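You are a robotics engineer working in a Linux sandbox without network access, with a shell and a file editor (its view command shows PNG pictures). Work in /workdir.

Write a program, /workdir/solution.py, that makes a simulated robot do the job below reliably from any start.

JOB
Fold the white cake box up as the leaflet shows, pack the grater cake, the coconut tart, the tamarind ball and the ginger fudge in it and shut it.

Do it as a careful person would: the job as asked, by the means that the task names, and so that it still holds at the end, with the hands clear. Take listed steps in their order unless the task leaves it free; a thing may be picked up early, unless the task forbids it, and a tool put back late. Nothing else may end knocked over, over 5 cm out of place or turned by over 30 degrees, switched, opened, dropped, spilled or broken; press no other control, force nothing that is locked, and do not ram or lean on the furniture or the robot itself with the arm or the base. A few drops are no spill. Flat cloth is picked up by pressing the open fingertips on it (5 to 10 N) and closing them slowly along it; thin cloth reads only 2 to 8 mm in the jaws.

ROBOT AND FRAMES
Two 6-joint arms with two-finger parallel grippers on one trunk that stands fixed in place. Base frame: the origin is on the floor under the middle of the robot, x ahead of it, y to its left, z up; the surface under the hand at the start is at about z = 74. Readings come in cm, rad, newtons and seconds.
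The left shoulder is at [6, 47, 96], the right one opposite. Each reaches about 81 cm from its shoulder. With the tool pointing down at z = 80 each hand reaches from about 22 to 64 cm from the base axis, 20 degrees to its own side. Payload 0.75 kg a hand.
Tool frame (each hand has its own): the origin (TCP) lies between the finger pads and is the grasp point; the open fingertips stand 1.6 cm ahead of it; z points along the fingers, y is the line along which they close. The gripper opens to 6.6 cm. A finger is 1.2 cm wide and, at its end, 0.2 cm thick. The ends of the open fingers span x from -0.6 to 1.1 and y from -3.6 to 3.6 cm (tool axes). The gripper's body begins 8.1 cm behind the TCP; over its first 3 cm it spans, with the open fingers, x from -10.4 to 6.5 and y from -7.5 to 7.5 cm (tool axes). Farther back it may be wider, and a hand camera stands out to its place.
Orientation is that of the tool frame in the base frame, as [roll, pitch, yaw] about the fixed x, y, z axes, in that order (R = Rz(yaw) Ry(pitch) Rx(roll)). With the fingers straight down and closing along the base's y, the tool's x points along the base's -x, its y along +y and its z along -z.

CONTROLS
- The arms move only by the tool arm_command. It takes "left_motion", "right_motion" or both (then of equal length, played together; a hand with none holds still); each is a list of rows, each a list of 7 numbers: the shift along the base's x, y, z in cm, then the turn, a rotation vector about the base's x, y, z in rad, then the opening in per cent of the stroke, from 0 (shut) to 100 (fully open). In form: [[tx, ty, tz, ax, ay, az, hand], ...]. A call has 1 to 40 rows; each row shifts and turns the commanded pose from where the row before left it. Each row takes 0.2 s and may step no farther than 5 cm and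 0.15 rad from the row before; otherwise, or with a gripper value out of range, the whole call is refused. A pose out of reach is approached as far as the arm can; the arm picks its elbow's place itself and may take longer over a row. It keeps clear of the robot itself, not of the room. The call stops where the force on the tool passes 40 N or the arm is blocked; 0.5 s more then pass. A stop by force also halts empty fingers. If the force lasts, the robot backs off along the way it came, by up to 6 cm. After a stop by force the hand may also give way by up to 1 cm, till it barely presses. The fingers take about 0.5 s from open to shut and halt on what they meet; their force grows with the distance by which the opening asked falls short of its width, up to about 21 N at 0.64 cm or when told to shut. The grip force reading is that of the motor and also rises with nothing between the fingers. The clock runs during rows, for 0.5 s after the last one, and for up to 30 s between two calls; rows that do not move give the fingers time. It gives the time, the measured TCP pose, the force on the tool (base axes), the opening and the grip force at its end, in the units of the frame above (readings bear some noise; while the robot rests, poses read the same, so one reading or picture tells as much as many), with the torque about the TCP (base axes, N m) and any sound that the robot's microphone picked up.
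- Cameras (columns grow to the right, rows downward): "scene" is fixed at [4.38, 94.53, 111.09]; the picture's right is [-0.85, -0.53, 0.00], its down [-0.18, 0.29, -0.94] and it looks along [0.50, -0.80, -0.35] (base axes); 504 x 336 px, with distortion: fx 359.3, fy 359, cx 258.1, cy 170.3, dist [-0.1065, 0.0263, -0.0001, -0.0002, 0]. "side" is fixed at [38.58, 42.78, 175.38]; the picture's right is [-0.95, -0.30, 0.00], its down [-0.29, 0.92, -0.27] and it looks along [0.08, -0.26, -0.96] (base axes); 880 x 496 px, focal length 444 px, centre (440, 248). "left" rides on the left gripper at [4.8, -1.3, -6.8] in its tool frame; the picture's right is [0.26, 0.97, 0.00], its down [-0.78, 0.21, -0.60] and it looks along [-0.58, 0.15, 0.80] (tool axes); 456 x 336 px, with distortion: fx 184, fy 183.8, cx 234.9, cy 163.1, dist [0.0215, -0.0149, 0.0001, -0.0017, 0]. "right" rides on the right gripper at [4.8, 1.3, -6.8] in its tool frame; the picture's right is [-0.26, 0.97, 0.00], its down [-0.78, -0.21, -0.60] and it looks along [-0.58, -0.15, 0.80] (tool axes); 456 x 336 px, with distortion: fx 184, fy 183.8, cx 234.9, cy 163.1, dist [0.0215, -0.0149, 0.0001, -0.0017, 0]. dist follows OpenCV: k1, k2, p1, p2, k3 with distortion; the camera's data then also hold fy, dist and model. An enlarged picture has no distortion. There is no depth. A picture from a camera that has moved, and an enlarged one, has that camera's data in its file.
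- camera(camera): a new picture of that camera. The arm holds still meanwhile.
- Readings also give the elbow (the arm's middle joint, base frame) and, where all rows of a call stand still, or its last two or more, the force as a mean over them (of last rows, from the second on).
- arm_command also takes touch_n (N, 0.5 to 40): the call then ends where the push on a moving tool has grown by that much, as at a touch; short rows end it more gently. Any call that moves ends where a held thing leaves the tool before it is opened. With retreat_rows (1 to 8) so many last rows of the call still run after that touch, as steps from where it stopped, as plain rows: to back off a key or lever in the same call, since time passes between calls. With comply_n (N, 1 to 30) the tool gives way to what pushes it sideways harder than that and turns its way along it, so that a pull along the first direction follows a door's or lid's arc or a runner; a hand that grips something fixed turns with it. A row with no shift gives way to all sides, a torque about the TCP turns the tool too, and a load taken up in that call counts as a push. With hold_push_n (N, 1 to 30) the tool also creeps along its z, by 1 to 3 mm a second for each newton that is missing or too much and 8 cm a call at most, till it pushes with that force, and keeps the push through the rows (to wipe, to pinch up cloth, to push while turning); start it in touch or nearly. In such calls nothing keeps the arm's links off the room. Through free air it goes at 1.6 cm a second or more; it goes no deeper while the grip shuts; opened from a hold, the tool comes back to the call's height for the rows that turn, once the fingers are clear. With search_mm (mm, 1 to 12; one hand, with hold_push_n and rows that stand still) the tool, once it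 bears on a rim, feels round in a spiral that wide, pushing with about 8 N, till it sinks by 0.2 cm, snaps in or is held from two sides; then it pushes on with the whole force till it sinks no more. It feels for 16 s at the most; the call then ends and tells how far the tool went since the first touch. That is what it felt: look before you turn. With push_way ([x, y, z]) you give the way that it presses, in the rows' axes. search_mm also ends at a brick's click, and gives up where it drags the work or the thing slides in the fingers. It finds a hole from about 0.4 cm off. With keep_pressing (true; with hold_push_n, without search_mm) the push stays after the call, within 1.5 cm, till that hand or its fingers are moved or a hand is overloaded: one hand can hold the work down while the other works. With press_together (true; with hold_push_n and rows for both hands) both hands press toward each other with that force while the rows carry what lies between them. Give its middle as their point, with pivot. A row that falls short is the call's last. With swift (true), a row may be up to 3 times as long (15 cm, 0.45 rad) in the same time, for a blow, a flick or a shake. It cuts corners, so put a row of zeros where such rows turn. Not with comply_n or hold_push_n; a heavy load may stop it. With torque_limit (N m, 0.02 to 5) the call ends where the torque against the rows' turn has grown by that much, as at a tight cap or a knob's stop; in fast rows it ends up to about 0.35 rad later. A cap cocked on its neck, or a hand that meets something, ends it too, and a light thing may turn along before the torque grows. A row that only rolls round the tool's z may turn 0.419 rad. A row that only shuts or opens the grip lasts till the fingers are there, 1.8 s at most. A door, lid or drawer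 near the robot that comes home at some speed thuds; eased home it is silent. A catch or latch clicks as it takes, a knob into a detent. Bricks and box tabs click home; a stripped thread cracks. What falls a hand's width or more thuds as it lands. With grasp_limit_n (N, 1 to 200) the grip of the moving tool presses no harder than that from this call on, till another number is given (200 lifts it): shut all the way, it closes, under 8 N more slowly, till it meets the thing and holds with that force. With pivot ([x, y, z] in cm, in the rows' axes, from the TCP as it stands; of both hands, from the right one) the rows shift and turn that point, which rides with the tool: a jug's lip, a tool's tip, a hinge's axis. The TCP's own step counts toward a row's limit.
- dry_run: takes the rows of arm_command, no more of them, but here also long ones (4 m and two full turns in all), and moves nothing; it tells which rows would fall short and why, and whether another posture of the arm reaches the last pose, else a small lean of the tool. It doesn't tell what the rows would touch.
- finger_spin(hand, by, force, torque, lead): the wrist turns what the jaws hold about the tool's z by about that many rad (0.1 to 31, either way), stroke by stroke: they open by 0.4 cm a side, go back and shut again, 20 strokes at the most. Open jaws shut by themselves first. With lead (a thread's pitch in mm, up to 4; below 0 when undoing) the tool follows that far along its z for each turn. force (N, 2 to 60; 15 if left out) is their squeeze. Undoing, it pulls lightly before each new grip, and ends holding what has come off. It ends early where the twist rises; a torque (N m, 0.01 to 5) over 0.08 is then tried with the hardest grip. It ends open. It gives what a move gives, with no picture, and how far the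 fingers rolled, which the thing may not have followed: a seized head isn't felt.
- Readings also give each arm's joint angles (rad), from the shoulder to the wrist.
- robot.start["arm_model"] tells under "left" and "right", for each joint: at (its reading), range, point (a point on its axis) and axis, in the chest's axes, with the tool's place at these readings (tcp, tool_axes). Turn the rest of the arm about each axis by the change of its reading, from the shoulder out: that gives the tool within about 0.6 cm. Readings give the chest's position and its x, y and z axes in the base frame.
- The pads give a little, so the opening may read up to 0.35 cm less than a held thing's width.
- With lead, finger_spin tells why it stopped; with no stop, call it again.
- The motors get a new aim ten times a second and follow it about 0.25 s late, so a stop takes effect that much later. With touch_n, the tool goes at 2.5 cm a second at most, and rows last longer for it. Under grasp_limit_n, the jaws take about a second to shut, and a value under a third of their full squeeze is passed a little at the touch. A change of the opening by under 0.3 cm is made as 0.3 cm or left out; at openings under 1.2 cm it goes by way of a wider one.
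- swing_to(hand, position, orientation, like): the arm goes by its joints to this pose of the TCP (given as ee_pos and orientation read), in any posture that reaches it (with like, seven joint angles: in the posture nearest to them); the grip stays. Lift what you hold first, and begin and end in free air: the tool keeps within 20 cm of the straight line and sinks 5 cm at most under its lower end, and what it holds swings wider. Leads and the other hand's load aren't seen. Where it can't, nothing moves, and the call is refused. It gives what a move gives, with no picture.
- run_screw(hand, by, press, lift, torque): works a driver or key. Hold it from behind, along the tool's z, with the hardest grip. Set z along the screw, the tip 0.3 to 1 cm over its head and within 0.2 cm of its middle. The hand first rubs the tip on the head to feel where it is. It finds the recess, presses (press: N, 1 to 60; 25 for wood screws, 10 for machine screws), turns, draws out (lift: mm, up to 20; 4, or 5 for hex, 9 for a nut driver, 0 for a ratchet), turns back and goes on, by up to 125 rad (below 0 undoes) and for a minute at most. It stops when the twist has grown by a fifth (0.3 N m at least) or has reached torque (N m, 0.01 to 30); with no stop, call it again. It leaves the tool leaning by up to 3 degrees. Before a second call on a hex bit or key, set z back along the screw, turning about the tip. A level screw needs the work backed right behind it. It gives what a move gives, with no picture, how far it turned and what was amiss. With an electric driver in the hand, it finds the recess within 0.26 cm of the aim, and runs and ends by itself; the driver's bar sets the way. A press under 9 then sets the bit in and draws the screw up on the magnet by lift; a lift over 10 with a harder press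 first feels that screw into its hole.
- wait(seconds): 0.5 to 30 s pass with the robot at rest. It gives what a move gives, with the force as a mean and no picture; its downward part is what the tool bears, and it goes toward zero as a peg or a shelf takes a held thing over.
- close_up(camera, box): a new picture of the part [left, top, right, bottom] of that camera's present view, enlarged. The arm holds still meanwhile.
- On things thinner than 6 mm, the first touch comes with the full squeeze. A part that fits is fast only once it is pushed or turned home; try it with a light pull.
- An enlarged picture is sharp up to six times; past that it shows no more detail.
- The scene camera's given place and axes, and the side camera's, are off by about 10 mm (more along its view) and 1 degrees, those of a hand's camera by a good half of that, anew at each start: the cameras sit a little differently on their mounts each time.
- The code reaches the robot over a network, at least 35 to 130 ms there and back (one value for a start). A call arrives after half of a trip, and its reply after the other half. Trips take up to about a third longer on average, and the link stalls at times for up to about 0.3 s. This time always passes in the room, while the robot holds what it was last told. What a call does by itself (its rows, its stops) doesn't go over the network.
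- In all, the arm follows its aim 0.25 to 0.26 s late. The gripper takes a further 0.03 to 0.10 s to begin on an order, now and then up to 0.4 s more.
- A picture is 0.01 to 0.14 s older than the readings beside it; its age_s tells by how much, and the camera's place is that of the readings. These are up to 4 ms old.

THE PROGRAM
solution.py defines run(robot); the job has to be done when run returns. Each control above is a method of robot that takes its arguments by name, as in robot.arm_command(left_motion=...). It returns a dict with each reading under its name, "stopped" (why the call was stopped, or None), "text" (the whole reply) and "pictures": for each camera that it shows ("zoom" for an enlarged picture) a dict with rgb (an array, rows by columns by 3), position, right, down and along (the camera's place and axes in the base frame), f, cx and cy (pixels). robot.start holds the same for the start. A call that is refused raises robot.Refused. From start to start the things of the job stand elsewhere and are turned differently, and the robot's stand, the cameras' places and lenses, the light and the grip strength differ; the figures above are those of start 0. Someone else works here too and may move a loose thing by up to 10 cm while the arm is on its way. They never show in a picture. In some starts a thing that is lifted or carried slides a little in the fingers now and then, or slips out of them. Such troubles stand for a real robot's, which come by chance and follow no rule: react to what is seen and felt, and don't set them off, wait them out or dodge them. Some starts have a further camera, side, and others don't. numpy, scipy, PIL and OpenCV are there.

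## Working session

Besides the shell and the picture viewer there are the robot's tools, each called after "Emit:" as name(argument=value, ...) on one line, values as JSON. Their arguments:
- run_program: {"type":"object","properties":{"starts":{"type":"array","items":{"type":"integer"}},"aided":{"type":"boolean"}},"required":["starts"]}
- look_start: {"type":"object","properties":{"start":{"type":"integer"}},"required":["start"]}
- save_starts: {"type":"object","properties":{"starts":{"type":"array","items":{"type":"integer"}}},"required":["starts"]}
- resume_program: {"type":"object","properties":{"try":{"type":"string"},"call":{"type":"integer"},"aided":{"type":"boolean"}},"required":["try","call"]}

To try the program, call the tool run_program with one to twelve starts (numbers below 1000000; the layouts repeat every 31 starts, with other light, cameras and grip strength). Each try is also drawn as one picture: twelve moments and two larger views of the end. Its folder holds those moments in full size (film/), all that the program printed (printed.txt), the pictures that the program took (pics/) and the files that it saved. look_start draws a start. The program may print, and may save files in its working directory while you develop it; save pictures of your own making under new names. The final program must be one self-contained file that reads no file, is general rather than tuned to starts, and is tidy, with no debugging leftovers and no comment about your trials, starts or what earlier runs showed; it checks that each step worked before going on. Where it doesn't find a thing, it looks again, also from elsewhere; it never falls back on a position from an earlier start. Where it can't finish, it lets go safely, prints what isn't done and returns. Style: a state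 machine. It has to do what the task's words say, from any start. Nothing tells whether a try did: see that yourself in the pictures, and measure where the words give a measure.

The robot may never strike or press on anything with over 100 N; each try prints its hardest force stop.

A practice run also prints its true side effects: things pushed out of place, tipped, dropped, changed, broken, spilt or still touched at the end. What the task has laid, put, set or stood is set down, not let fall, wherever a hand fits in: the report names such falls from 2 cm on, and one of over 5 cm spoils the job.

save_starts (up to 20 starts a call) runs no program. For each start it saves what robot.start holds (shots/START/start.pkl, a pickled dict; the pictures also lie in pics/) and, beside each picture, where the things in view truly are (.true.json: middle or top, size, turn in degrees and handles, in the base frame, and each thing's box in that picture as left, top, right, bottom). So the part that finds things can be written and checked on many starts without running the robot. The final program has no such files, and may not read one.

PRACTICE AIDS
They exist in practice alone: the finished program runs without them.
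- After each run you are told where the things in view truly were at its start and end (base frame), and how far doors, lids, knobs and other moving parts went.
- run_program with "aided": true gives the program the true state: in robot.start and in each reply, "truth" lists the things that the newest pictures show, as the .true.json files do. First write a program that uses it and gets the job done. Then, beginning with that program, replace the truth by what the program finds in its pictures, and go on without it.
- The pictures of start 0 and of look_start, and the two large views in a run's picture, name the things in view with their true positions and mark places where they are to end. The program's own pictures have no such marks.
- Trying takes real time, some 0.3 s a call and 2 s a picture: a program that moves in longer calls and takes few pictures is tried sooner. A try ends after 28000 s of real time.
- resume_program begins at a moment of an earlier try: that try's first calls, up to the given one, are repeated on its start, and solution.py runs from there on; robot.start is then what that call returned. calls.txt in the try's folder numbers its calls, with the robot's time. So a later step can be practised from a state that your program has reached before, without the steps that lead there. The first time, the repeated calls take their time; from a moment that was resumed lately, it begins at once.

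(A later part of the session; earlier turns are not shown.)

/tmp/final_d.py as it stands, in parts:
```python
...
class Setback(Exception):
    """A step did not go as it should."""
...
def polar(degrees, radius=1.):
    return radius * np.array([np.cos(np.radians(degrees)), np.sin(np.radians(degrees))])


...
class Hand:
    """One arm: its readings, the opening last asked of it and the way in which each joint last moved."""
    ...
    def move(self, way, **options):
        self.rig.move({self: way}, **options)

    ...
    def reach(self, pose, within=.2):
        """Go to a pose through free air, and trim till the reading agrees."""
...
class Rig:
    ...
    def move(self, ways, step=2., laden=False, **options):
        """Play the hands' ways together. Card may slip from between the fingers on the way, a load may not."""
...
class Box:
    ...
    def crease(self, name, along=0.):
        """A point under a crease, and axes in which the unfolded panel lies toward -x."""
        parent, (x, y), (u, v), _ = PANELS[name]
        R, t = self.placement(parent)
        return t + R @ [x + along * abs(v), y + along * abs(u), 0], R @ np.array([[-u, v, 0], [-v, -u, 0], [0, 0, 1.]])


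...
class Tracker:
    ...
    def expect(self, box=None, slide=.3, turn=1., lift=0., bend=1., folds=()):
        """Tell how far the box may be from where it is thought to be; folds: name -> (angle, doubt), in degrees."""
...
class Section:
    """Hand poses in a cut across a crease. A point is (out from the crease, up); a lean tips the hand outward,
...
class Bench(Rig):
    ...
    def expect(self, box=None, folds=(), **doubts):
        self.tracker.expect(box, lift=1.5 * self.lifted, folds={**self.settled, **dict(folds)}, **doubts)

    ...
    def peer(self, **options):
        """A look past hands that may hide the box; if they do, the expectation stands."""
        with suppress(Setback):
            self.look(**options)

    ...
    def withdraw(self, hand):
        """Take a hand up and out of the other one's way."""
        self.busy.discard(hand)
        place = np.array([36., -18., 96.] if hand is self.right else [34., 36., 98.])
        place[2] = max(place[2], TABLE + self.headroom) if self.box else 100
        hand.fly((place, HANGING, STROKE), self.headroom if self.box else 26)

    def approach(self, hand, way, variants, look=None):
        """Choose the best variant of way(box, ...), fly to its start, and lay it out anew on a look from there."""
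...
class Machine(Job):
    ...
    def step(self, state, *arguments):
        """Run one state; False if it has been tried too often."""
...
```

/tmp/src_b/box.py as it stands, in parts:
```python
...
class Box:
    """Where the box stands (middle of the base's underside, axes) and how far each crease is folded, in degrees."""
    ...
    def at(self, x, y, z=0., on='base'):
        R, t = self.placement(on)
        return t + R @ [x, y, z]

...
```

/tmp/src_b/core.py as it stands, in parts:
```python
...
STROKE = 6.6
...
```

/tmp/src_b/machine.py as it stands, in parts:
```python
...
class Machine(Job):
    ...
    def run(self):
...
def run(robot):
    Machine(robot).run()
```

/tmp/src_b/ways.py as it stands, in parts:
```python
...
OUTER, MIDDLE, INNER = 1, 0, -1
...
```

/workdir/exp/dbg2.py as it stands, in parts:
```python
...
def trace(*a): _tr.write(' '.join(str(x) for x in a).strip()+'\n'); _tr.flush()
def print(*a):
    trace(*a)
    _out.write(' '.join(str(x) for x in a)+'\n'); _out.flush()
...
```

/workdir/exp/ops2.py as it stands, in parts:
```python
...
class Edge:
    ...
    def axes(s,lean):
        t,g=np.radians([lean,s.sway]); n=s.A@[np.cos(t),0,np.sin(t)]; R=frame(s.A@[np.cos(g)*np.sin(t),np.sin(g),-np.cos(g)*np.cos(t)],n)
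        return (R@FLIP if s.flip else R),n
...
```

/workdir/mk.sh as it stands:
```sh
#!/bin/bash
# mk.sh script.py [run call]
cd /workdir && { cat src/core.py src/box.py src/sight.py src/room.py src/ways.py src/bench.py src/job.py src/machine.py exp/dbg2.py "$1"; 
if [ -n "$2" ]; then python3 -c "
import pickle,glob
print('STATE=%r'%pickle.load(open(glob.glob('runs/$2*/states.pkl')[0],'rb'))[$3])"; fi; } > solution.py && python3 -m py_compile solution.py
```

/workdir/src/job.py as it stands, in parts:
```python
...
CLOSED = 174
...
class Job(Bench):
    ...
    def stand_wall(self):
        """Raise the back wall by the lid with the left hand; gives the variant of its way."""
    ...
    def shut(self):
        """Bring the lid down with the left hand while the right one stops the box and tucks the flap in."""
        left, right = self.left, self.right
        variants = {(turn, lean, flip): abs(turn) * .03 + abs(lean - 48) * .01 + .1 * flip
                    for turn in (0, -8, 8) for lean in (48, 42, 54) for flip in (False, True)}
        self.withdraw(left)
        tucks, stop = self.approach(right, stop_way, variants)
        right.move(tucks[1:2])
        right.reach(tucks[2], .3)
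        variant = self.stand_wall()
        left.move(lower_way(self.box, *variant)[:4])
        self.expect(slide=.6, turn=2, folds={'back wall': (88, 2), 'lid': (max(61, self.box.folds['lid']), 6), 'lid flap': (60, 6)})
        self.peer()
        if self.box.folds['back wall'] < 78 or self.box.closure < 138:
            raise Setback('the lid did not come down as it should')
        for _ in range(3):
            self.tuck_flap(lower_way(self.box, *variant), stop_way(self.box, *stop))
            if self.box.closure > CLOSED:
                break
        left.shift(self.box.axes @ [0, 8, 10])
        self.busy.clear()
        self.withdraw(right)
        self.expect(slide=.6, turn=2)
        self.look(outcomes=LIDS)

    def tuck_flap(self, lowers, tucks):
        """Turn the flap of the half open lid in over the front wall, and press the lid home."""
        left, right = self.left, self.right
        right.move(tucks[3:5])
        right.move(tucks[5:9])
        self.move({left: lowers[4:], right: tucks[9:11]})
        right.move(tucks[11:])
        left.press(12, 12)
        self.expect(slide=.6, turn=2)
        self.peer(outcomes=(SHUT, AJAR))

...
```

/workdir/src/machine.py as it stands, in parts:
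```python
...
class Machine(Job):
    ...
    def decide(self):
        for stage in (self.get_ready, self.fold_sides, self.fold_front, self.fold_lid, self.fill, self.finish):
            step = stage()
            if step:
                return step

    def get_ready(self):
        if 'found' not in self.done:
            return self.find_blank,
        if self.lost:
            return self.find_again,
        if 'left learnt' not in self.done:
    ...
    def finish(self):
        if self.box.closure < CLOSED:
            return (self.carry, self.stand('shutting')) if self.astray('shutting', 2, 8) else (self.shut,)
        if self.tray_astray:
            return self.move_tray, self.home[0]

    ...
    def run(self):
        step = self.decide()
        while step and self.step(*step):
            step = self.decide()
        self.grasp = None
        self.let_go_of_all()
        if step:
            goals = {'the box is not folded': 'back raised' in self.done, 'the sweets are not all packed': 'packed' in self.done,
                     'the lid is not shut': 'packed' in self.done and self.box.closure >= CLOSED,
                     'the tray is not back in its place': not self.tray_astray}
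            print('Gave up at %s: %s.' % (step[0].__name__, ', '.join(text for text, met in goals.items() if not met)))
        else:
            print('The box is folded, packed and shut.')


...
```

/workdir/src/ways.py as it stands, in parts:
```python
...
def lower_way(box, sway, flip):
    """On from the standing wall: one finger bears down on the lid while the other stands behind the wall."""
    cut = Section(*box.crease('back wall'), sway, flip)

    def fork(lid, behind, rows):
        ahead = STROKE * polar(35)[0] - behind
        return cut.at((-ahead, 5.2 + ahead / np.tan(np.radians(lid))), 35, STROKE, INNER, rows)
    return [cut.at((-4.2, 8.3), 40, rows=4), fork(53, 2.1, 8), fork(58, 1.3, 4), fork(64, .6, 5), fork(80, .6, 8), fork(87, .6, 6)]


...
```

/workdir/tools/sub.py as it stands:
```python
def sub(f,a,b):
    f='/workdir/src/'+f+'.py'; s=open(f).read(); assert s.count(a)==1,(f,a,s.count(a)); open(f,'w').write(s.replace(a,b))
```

```bash
cd /workdir && cat > exp/s1.py <<'EOF'
def new_way(box, sway, flip):
    cut = Section(*box.crease('back wall'), sway, flip)
    def fork(lid, behind, rows, lean=35):
        ahead = STROKE * polar(lean)[0] - behind
        return cut.at((-ahead, 5.2 + ahead / np.tan(np.radians(lid))), lean, STROKE, INNER, rows)
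    return [cut.at((-4.2, 8.3), 40, rows=4), cut.at((-4.2, 8.3), 20, rows=3), fork(53, 2.4, 8, 16), fork(53, 2.4, 2, 16), fork(53, 2.1, 4), fork(58, 1.3, 4), fork(64, .6, 5), fork(80, .6, 8), fork(87, .6, 6)]
def script(j):
    left,right=j.left,j.right
    variants = {(turn, lean, flip): abs(turn) * .03 + abs(lean - 48) * .01 + .1 * flip
                for turn in (0, -8, 8) for lean in (48, 42, 54) for flip in (False, True)}
    j.withdraw(left)
    tucks, stop = j.approach(right, stop_way, variants)
    right.move(tucks[1:2]); right.reach(tucks[2], .3)
    variant=j.stand_wall()
    b=Box(j.box.origin+j.box.axes@OFF, j.box.axes, j.box.folds)
    j.verbose='l'
    for pose in WAY(b,*variant)[:-2]:
        left.move([pose])
    j.expect(slide=.6, turn=2, folds={'back wall': (88, 2), 'lid': (70, 12), 'lid flap': (60, 6)})
    j.peer()
OFF=[0,-.5,-.5]; WAY=lower_way
EOF
./mk.sh exp/s1.py 221_start3017 626
```

```text
(no output)
```

Emit:
resume_program(try="221_start3017", call=626, aided=true)

```text
start 3017: the program ran to its end; ended at 1009 s after 25 calls; force stops 1, the hardest at 48 N; side effects: sweet tray was pushed out of place; sweet box lid is still touched; picture: runs/224_start3017/film.png
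truly, at the start (base frame, cm): white cake box middle [47.7, 29.3, 74.1], turned 35.0 degrees; grater cake middle [43.5, 1.4, 75.5], turned -133.0 degrees; white cake box inside top [47.6, 29.5, 74.3], turned 35.0 degrees; coconut tart middle [37.7, -4.1, 75.4], turned -137.0 degrees; tamarind ball middle [49.3, -4.7, 75.7], turned -137.0 degrees; ginger fudge middle [43.5, -10.2, 75.4], turned -57.0 degrees; cooling tray middle [43.5, -4.4, 74.6], turned -137.0 degrees; white cake box left side middle [39.0, 23.2, 74.1], turned to 0.0 degrees (shut 90.0, open 0.0); white cake box left back ear middle [32.7, 32.3, 74.1], turned to 0.0 degrees (shut 90.0, open 0.0); white cake box left front ear middle [45.5, 14.0, 74.1], turned to -0.0 degrees (shut 90.0, open 0.0); white cake box back wall middle [41.3, 38.4, 74.1], turned to -0.0 degrees (shut 90.0, open 0.0); white cake box left lid wing middle [27.1, 41.8, 74.1], turned to 0.0 degrees (shut 90.0, open 0.0); white cake box front wall middle [54.1, 20.3, 74.1], turned to -0.0 degrees (shut 90.0, open 0.0); white cake box lid middle [35.2, 47.1, 74.1], turned to 0.0 degrees (shut 90.0, open 0.0); white cake box wall top middle [55.7, 18.0, 74.1], turned to -0.0 degrees (shut 90.0, open 0.0); white cake box inner wall middle [57.3, 15.7, 74.1], turned to 0.0 degrees (shut 90.0, open 0.0)
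truly, at the end (base frame, cm): white cake box middle [36.8, 22.2, 74.1], turned -12.0 degrees; grater cake middle [40.3, 23.3, 75.4], turned -102.0 degrees; coconut tart middle [33.1, 19.5, 75.3], turned -109.0 degrees; tamarind ball middle [39.1, 18.2, 75.6], turned -110.0 degrees; ginger fudge middle [34.3, 25.3, 75.3], turned -103.0 degrees; white cake box lid flap middle [34.9, 13.5, 79.5], turned to 43.2 degrees (shut 90.0, open 0.0); white cake box wall top middle [35.0, 14.1, 79.1], turned to 85.8 degrees (shut 90.0, open 0.0); white cake box front wall middle [35.0, 13.8, 76.6], turned to 89.4 degrees (shut 90.0, open 0.0); white cake box lid middle [37.0, 23.0, 79.9], turned to 86.5 degrees (shut 90.0, open 0.0); white cake box inner wall middle [35.1, 14.5, 76.7], turned to 93.3 degrees (shut 90.0, open 0.0); white cake box left front ear middle [29.9, 15.2, 76.6], turned to 89.6 degrees (shut 90.0, open 0.0); white cake box right front ear middle [40.2, 13.0, 76.6], turned to 89.6 degrees (shut 90.0, open 0.0); white cake box back wall middle [38.7, 30.8, 76.6], turned to 87.7 degrees (shut 90.0, open 0.0); white cake box left back ear middle [33.3, 31.6, 76.6], turned to 89.4 degrees (shut 90.0, open 0.0); white cake box right back ear middle [43.9, 29.2, 76.6], turned to 89.4 degrees (shut 90.0, open 0.0); white cake box left lid wing middle [29.7, 24.0, 78.1], turned to 101.9 degrees (shut 90.0, open 0.0)
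truly, parts that move: white cake box left side turns from 90 (shut) to 0 (open) degrees: 0 at the start, 0 to 149.5 on the way, 89.9 at the end; white cake box left back ear turns from 90 (shut) to 0 (open) degrees: 0 at the start, -33.5 to 156.6 on the way, 89.4 at the end; white cake box left front ear turns from 90 (shut) to 0 (open) degrees: -0 at the start, -32.9 to 159.7 on the way, 89.6 at the end; white cake box back wall turns from 90 (shut) to 0 (open) degrees: -0 at the start, -2.7 to 90.5 on the way, 87.7 at the end; white cake box left lid wing turns from 90 (shut) to 0 (open) degrees: 0 at the start, 0 to 171.9 on the way, 101.9 at the end; white cake box front wall turns from 90 (shut) to 0 (open) degrees: -0 at the start, -5.1 to 90.7 on the way, 89.4 at the end; white cake box lid turns from 90 (shut) to 0 (open) degrees: 0 at the start, -2.3 to 89.1 on the way, 86.5 at the end; white cake box wall top turns from 90 (shut) to 0 (open) degrees: -0 at the start, -5.4 to 97.1 on the way, 85.8 at the end
```

```bash
cd /workdir && cat $(ls -d runs/*/ | sort -t/ -k2 -n | tail -1)out.txt
```

```text
   632 0.84 0.3s (36.0 20.1 -12) d[-0.1 -0.1  0.1] -0 fwall=90/89 top=86/86 inner=93/93 bwall=39/? lid=11/12 flap=64/61 Lside=90/90 Lfear=90/90 Lbear=87/? Lwing=104/103 Rside=90/90 Rfear=90/90 Rbear=88/? Rwing=103/?
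      r [0, 48, 0] m0.11
   640 0.83 0.3s (36.0 20.4 -12) d[-0.2 -0.   0.1] -0
      l [0, 0] m0.49
   648 0.75 2.3s (36.0 20.4 -12) d[-0.1  0.   0. ] -0 bwall=90/90 lid=33/32
      649 4r l w0.00 (0.1 4.0 7.9) F -1 4 -5
      650 8r l w6.02 (0.2 7.8 5.4) (0.1 3.0 9.0) F -2 -13 27
      651 4r STOP l w6.43 (0.4 8.0 5.4) (0.3 2.9 9.3) F -2 -1 8
EXC 651 ry: script(j)
         ~~~~~~^^^
  File "solution.py", line 2121, in script
    left.move([pose])
    ~~~~~~~~~^^^^^^^^
  File "solution.py", line 214, in move
    self.rig.move({self: way}, **options)
    ~~~~~~~~~~~~~^^^^^^^^^^^^^^^^^^^^^^^^
  File "solution.py", line 296, in move
    raise Setback(reply['stopped'])
<run_path>.Setback: stopped in row 4 (left hand): the force on the tool passed its limit at 48 N (the readings are from after the stop); the commanded pose is now the measured one

END 651
```

```bash
cd /workdir && sed -i 's/^OFF=.*/OFF=[0,-.8,-.7]; WAY=new_way/' exp/s1.py && ./mk.sh exp/s1.py 221_start3017 626; cat > tools/last.sh <<'EOF'
#!/bin/bash
cat $(ls -d /workdir/runs/*/ | sort -t/ -k4 -n | tail -1)out.txt
EOF
chmod +x tools/last.sh
```

```text
(no output)
```

Emit:
resume_program(try="221_start3017", call=626, aided=true)

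```text
start 3017: the program ran to its end; ended at 1015 s after 33 calls; force stops 0; side effects: sweet tray was pushed out of place; sweet box front is still touched; sweet box back is still touched; sweet box lid is still touched; picture: runs/225_start3017/film.png
truly, at the start (base frame, cm): white cake box middle [47.7, 29.3, 74.1], turned 35.0 degrees; grater cake middle [43.5, 1.4, 75.5], turned -133.0 degrees; white cake box inside top [47.6, 29.5, 74.3], turned 35.0 degrees; coconut tart middle [37.7, -4.1, 75.4], turned -137.0 degrees; tamarind ball middle [49.3, -4.7, 75.7], turned -137.0 degrees; ginger fudge middle [43.5, -10.2, 75.4], turned -57.0 degrees; cooling tray middle [43.5, -4.4, 74.6], turned -137.0 degrees; white cake box left side middle [39.0, 23.2, 74.1], turned to 0.0 degrees (shut 90.0, open 0.0); white cake box left back ear middle [32.7, 32.3, 74.1], turned to 0.0 degrees (shut 90.0, open 0.0); white cake box left front ear middle [45.5, 14.0, 74.1], turned to -0.0 degrees (shut 90.0, open 0.0); white cake box back wall middle [41.3, 38.4, 74.1], turned to -0.0 degrees (shut 90.0, open 0.0); white cake box left lid wing middle [27.1, 41.8, 74.1], turned to 0.0 degrees (shut 90.0, open 0.0); white cake box front wall middle [54.1, 20.3, 74.1], turned to -0.0 degrees (shut 90.0, open 0.0); white cake box lid middle [35.2, 47.1, 74.1], turned to 0.0 degrees (shut 90.0, open 0.0); white cake box wall top middle [55.7, 18.0, 74.1], turned to -0.0 degrees (shut 90.0, open 0.0); white cake box inner wall middle [57.3, 15.7, 74.1], turned to 0.0 degrees (shut 90.0, open 0.0)
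truly, at the end (base frame, cm): white cake box middle [36.3, 20.3, 74.1], turned -12.0 degrees; grater cake middle [39.8, 21.6, 75.4], turned -102.0 degrees; white cake box inside top [36.3, 20.5, 74.3], turned -12.0 degrees; coconut tart middle [32.6, 17.7, 75.3], turned -109.0 degrees; tamarind ball middle [38.5, 16.4, 75.6], turned -110.0 degrees; ginger fudge middle [33.7, 23.5, 75.3], turned -103.0 degrees; white cake box wall top middle [34.5, 12.3, 79.1], turned to 85.8 degrees (shut 90.0, open 0.0); white cake box front wall middle [34.4, 11.9, 76.6], turned to 90.5 degrees (shut 90.0, open 0.0); white cake box inner wall middle [34.6, 12.6, 76.7], turned to 93.3 degrees (shut 90.0, open 0.0); white cake box back wall middle [38.1, 28.8, 76.6], turned to 90.5 degrees (shut 90.0, open 0.0); white cake box lid flap middle [34.5, 12.2, 82.7], turned to 61.1 degrees (shut 90.0, open 0.0); white cake box left front ear middle [29.4, 13.3, 76.6], turned to 90.0 degrees (shut 90.0, open 0.0); white cake box lid middle [36.4, 21.2, 81.6], turned to 71.7 degrees (shut 90.0, open 0.0); white cake box left back ear middle [32.8, 29.6, 76.6], turned to 90.0 degrees (shut 90.0, open 0.0); white cake box right back ear middle [43.3, 27.3, 76.6], turned to 90.0 degrees (shut 90.0, open 0.0); white cake box left lid wing middle [29.1, 21.9, 79.9], turned to 102.5 degrees (shut 90.0, open 0.0)
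truly, parts that move: white cake box left side turns from 90 (shut) to 0 (open) degrees: 0 at the start, 0 to 89.9 on the way, 89.9 at the end; white cake box left back ear turns from 90 (shut) to 0 (open) degrees: 0 at the start, 0 to 90.7 on the way, 90 at the end; white cake box left front ear turns from 90 (shut) to 0 (open) degrees: -0 at the start, -0 to 90 on the way, 90 at the end; white cake box back wall turns from 90 (shut) to 0 (open) degrees: -0 at the start, -0 to 90.6 on the way, 90.5 at the end; white cake box left lid wing turns from 90 (shut) to 0 (open) degrees: 0 at the start, 0 to 102.6 on the way, 102.5 at the end; white cake box front wall turns from 90 (shut) to 0 (open) degrees: -0 at the start, -0 to 90.5 on the way, 90.5 at the end; white cake box lid turns from 90 (shut) to 0 (open) degrees: 0 at the start, 0 to 71.7 on the way, 71.7 at the end; white cake box wall top turns from 90 (shut) to 0 (open) degrees: -0 at the start, -0 to 85.9 on the way, 85.8 at the end
```

```bash
cd /workdir && tools/last.sh | tail -n +5
```

```text
   648 0.77 2.4s (36.0 20.4 -12) d[-0.2 -0.   0. ] -0 bwall=90/90 lid=34/33
      649 4r l w0.00 (-0.0 3.8 7.7) F 2 3 -5
      650 3r l w0.00 (0.1 3.5 7.6) F -1 2 -4
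      651 8r l w6.59 (-0.1 10.1 5.8) (-0.1 3.8 7.6) F 9 -2 -2
      652 2r l w6.59 (0.0 10.4 5.7) (0.0 4.0 7.5) F -9 1 4
      653 4r l w6.59 (0.1 9.8 3.4) (0.1 4.4 7.2) F 1 -1 4
      654 4r l w6.59 (-0.1 9.3 3.1) (0.0 4.0 6.9) F 4 2 4
      655 5r l w6.59 (0.1 8.8 3.1) (0.2 3.4 6.9) F -8 6 6
   659 0.69 2.5s (36.1 20.4 -12) d[-0.2  0.1  0.1] -0 lid=74/72
END 659
```

```bash
cd /workdir && python3 - <<'EOF'
import glob,re,numpy as np
rows=[]
for f in glob.glob('runs/*/trace.txt'):
    n=int(f.split('/')[1].split('_')[0])
    if n<150 or n>221: continue
    L=open(f).read().split('\n'); insh=False
    for l in L:
        if re.match(r'\d+ shut t',l): insh=True
        elif re.match(r'\d+ \w+.* t\d+$',l): insh=False
        m=re.match(r'\d+ (2[1-4])r l w(6\.\d+) \((.*?)\) \((.*?)\) F (.*)',l)
        if insh and m:
            a=np.array(m[3].split(),float); b=np.array(m[4].split(),float)
            if a[1]<b[1]: a,b=b,a
            if a[2]<7: rows.append((n,f.split('/')[1],*a[1:],*b[1:],float(m[2]),float(m[5].split()[2])))
A=np.array([r[2:] for r in rows]); print(len(A)); np.set_printoptions(precision=2,suppress=True)
print(np.percentile(A,[0,5,50,95,100],axis=0))
print([r for r in rows if r[3]>4.4])
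EOF
```

```text
60
[[8.9  3.9  3.5  7.6  6.51 4.  ]
 [9.   3.9  3.6  7.7  6.53 4.  ]
 [9.1  4.   3.7  7.8  6.58 4.  ]
 [9.3  4.2  3.9  8.   6.6  6.  ]
 [9.4  4.3  4.1  8.   6.6  6.  ]]
[]
```

```bash
cd /workdir && cp -r src /tmp/src_d && cat tools/sub.py && python3 - <<'EOF'
exec(open('tools/sub.py').read())
sub('ways','''    """On from the standing wall: one finger bears down on the lid while the other stands behind the wall."""
    cut = Section(*box.crease('back wall'), sway, flip)

    def fork(lid, behind, rows):
        ahead = STROKE * polar(35)[0] - behind
        return cut.at((-ahead, 5.2 + ahead / np.tan(np.radians(lid))), 35, STROKE, INNER, rows)
    return [cut.at((-4.2, 8.3), 40, rows=4), fork(53, 2.1, 8), fork(58, 1.3, 4), fork(64, .6, 5), fork(80, .6, 8), fork(87, .6, 6)]
''','''    """On from the standing wall: one finger bears down on the lid while the other steps over the hinge to stand behind the wall."""
    cut = Section(*box.crease('back wall'), sway, flip)

    def fork(lid, behind, lean, rows):
        ahead = STROKE * polar(lean)[0] - behind
        return cut.at((-ahead, 5.2 + ahead / np.tan(np.radians(lid))), lean, STROKE, INNER, rows)
    way = [cut.at((-4.2, 8.3), lean, rows=4) for lean in (40, 20)] + [fork(53, 2.4, 16, rows) for rows in (8, 3)]
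    return way + [fork(lid, behind, 35, rows) for lid, behind, rows in ((53, 2.1, 4), (58, 1.3, 4), (64, .6, 5), (80, .6, 8), (87, .6, 6))]
''')
sub('job','''        left.move(lower_way(self.box, *variant)[:4])
''','''        lowers = lower_way(self.box, *variant)[:-2]
        left.move(lowers)
        if left.p[2] > lowers[-1][0][2] + 1:
            raise Setback('the finger did not get behind the back wall')
''')
sub('job','left: lowers[4:]','left: lowers[-2:]')
EOF
cat > exp/s2.py <<'EOF'
good_way=lower_way
def script(j):
    global lower_way
    def bad(box,sway,flip):
        b=Box(box.origin+box.axes@[0,-.4,-.3], box.axes, box.folds); w=good_way(b,sway,flip); cut=Section(*b.crease('back wall'),sway,flip)
        return [w[0],(*w[4][:3],8)]+w[5:]
    lower_way=bad
    j.step(j.shut)
    lower_way=good_way
    j.run()
EOF
./mk.sh exp/s2.py 221_start3017 626
```

```text
def sub(f,a,b):
    f='/workdir/src/'+f+'.py'; s=open(f).read(); assert s.count(a)==1,(f,a,s.count(a)); open(f,'w').write(s.replace(a,b))
```

Emit:
resume_program(try="221_start3017", call=626, aided=true)

```text
start 3017: the program ran to its end; ended at 1140 s after 103 calls; force stops 0; side effects: none; picture: runs/226_start3017/film.png
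truly, at the start (base frame, cm): white cake box middle [47.7, 29.3, 74.1], turned 35.0 degrees; grater cake middle [43.5, 1.4, 75.5], turned -133.0 degrees; white cake box inside top [47.6, 29.5, 74.3], turned 35.0 degrees; coconut tart middle [37.7, -4.1, 75.4], turned -137.0 degrees; tamarind ball middle [49.3, -4.7, 75.7], turned -137.0 degrees; ginger fudge middle [43.5, -10.2, 75.4], turned -57.0 degrees; cooling tray middle [43.5, -4.4, 74.6], turned -137.0 degrees; white cake box left side middle [39.0, 23.2, 74.1], turned to 0.0 degrees (shut 90.0, open 0.0); white cake box left back ear middle [32.7, 32.3, 74.1], turned to 0.0 degrees (shut 90.0, open 0.0); white cake box left front ear middle [45.5, 14.0, 74.1], turned to -0.0 degrees (shut 90.0, open 0.0); white cake box back wall middle [41.3, 38.4, 74.1], turned to -0.0 degrees (shut 90.0, open 0.0); white cake box left lid wing middle [27.1, 41.8, 74.1], turned to 0.0 degrees (shut 90.0, open 0.0); white cake box front wall middle [54.1, 20.3, 74.1], turned to -0.0 degrees (shut 90.0, open 0.0); white cake box lid middle [35.2, 47.1, 74.1], turned to 0.0 degrees (shut 90.0, open 0.0); white cake box wall top middle [55.7, 18.0, 74.1], turned to -0.0 degrees (shut 90.0, open 0.0); white cake box inner wall middle [57.3, 15.7, 74.1], turned to 0.0 degrees (shut 90.0, open 0.0)
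truly, at the end (base frame, cm): white cake box middle [36.5, 21.1, 74.1], turned -12.0 degrees; white cake box inside top [36.5, 21.2, 74.3], turned -12.0 degrees; white cake box back wall middle [38.3, 29.6, 76.6], turned to 87.6 degrees (shut 90.0, open 0.0); white cake box lid middle [36.6, 21.8, 78.7], turned to 94.7 degrees (shut 90.0, open 0.0); white cake box left lid wing middle [29.4, 23.0, 76.8], turned to 101.6 degrees (shut 90.0, open 0.0); white cake box left side middle [28.5, 22.8, 76.6], turned to 89.6 degrees (shut 90.0, open 0.0); cooling tray middle [42.9, -4.4, 74.6], turned -137.0 degrees; white cake box right lid wing middle [43.7, 20.0, 76.8], turned to 101.8 degrees (shut 90.0, open 0.0); white cake box right side middle [44.5, 19.4, 76.6], turned to 89.7 degrees (shut 90.0, open 0.0); white cake box wall top middle [34.8, 12.9, 79.1], turned to 85.9 degrees (shut 90.0, open 0.0); white cake box lid flap middle [34.9, 13.7, 76.4], turned to 85.0 degrees (shut 90.0, open 0.0); white cake box inner wall middle [34.8, 13.3, 76.7], turned to 93.2 degrees (shut 90.0, open 0.0); white cake box front wall middle [34.7, 12.6, 76.6], turned to 89.4 degrees (shut 90.0, open 0.0)
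truly, parts that move: white cake box left side turns from 90 (shut) to 0 (open) degrees: 0 at the start, 0 to 89.9 on the way, 89.6 at the end; white cake box left back ear turns from 90 (shut) to 0 (open) degrees: 0 at the start, 0 to 90.1 on the way, 89.5 at the end; white cake box left front ear turns from 90 (shut) to 0 (open) degrees: -0 at the start, -0 to 89.9 on the way, 89.6 at the end; white cake box back wall turns from 90 (shut) to 0 (open) degrees: -0 at the start, -0 to 90.5 on the way, 87.6 at the end; white cake box left lid wing turns from 90 (shut) to 0 (open) degrees: 0 at the start, 0 to 102.6 on the way, 101.6 at the end; white cake box front wall turns from 90 (shut) to 0 (open) degrees: -0 at the start, -0 to 90.4 on the way, 89.4 at the end; white cake box lid turns from 90 (shut) to 0 (open) degrees: 0 at the start, 0 to 94.7 on the way, 94.7 at the end; white cake box wall top turns from 90 (shut) to 0 (open) degrees: -0 at the start, -0 to 85.9 on the way, 85.9 at the end
```

```bash
cd /workdir && tools/last.sh | tail -n +5
```

```text
      l [0, 0] m0.49
   648 0.77 2.4s (36.0 20.3 -12) d[-0.1 -0.1  0. ] -0 bwall=90/90 lid=33/32
shut: the finger did not get behind the back wall
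   656 0.86 3.5s (36.6 23.0 -12) d[-0.2 -0.1  0.1] 1 bwall=49/51 lid=53/50 flap=49/48
656 carry t1024
   661 0.84 0.2s (36.6 23.0 -12) d[-0.2 -0.1  0.1] 1
      l [3, 0, 0] m0.28
   669 0.84 0.2s (36.0 20.1 -12) d[-0.1 -0.1  0.1] 0
669 shut t1045
   675 0.87 0.3s (36.0 20.1 -12) d[-0.1 -0.1  0.1] 0 bwall=45/?
      r [0, 48, 0] m0.12
   682 0.79 0.6s (36.1 20.3 -12) d[-0.1 -0.1  0.1] 0 flap=53/?
      l [0, 1] m0.50
   690 0.73 2.3s (36.1 20.4 -12) d[-0.1  0.   0. ] 0 bwall=82/82 lid=57/58
   695 0.65 2.0s (36.1 20.5 -12) d[-0.1 -0.   0.1] 0 bwall=86/86 lid=67/67
   704 0.80 2.0s (36.4 20.6 -12) d[-0.2 -0.1  0.1] -0 lid=94/95 flap=85/85
   709 0.90 4.0s (36.3 21.0 -12) d[-0.2 -0.1  0.1] 0
709 move_tray t1109
      see 712
      tray [ 25. -31.] [ 49.4 -13.8] 42 true ([49.8, -14.2], -137.0)
      r [37, 10, 1] m0.34
      see 724
      tray [ 25. -31.] [42.8 -4.3] 43 true ([42.9, -4.4], -137.0)
The box is folded, packed and shut.
END 729
```

```bash
cd /workdir && python3 - <<'EOF'
exec(open('tools/sub.py').read())
sub('machine','''        if self.box.closure < CLOSED:
            return (self.carry''','''        if self.box.closure < CLOSED and self.tries['shut'] < 6:
            return (self.carry''')
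sub('machine','''        if step:
            goals = {'the box is not folded': 'back raised' in self.done, 'the sweets are not all packed': 'packed' in self.done,
                     'the lid is not shut': 'packed' in self.done and self.box.closure >= CLOSED,
                     'the tray is not back in its place': not self.tray_astray}
            print('Gave up at %s: %s.' % (step[0].__name__, ', '.join(text for text, met in goals.items() if not met)))
        else:
            print('The box is folded, packed and shut.')
''','''        goals = {'the box is not folded': 'back raised' in self.done, 'the sweets are not all packed': 'packed' in self.done,
                 'the lid is not shut': 'packed' in self.done and self.box.closure >= CLOSED,
                 'the tray is not back in its place': not self.tray_astray}
        unmet = [text for text, met in goals.items() if not met]
        print('Gave up: %s.' % ', '.join(unmet) if unmet else 'The box is folded, packed and shut.')
''')
EOF
cat > exp/stress.py <<'EOF'
_pose=Hand.pose.fget
Hand.bias=np.zeros(3)
Hand.pose=property(lambda s:(lambda p,R:(p+s.bias,R))(*_pose(s)))
def script(j):
    rng=np.random.default_rng(int(abs(j.now['left_ee_pos'][0])*1000))
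    step=j.step
    def biased(state,*a):
        for h in j.hands:
            if h not in j.busy: h.bias=np.clip(rng.normal(0,.27,3),-.5,.5)
        print('   bias',j.left.bias.round(1),j.right.bias.round(1))
        return step(state,*a)
    j.step=biased
    j.run()
EOF
./mk.sh exp/stress.py
```

```text
(no output)
```

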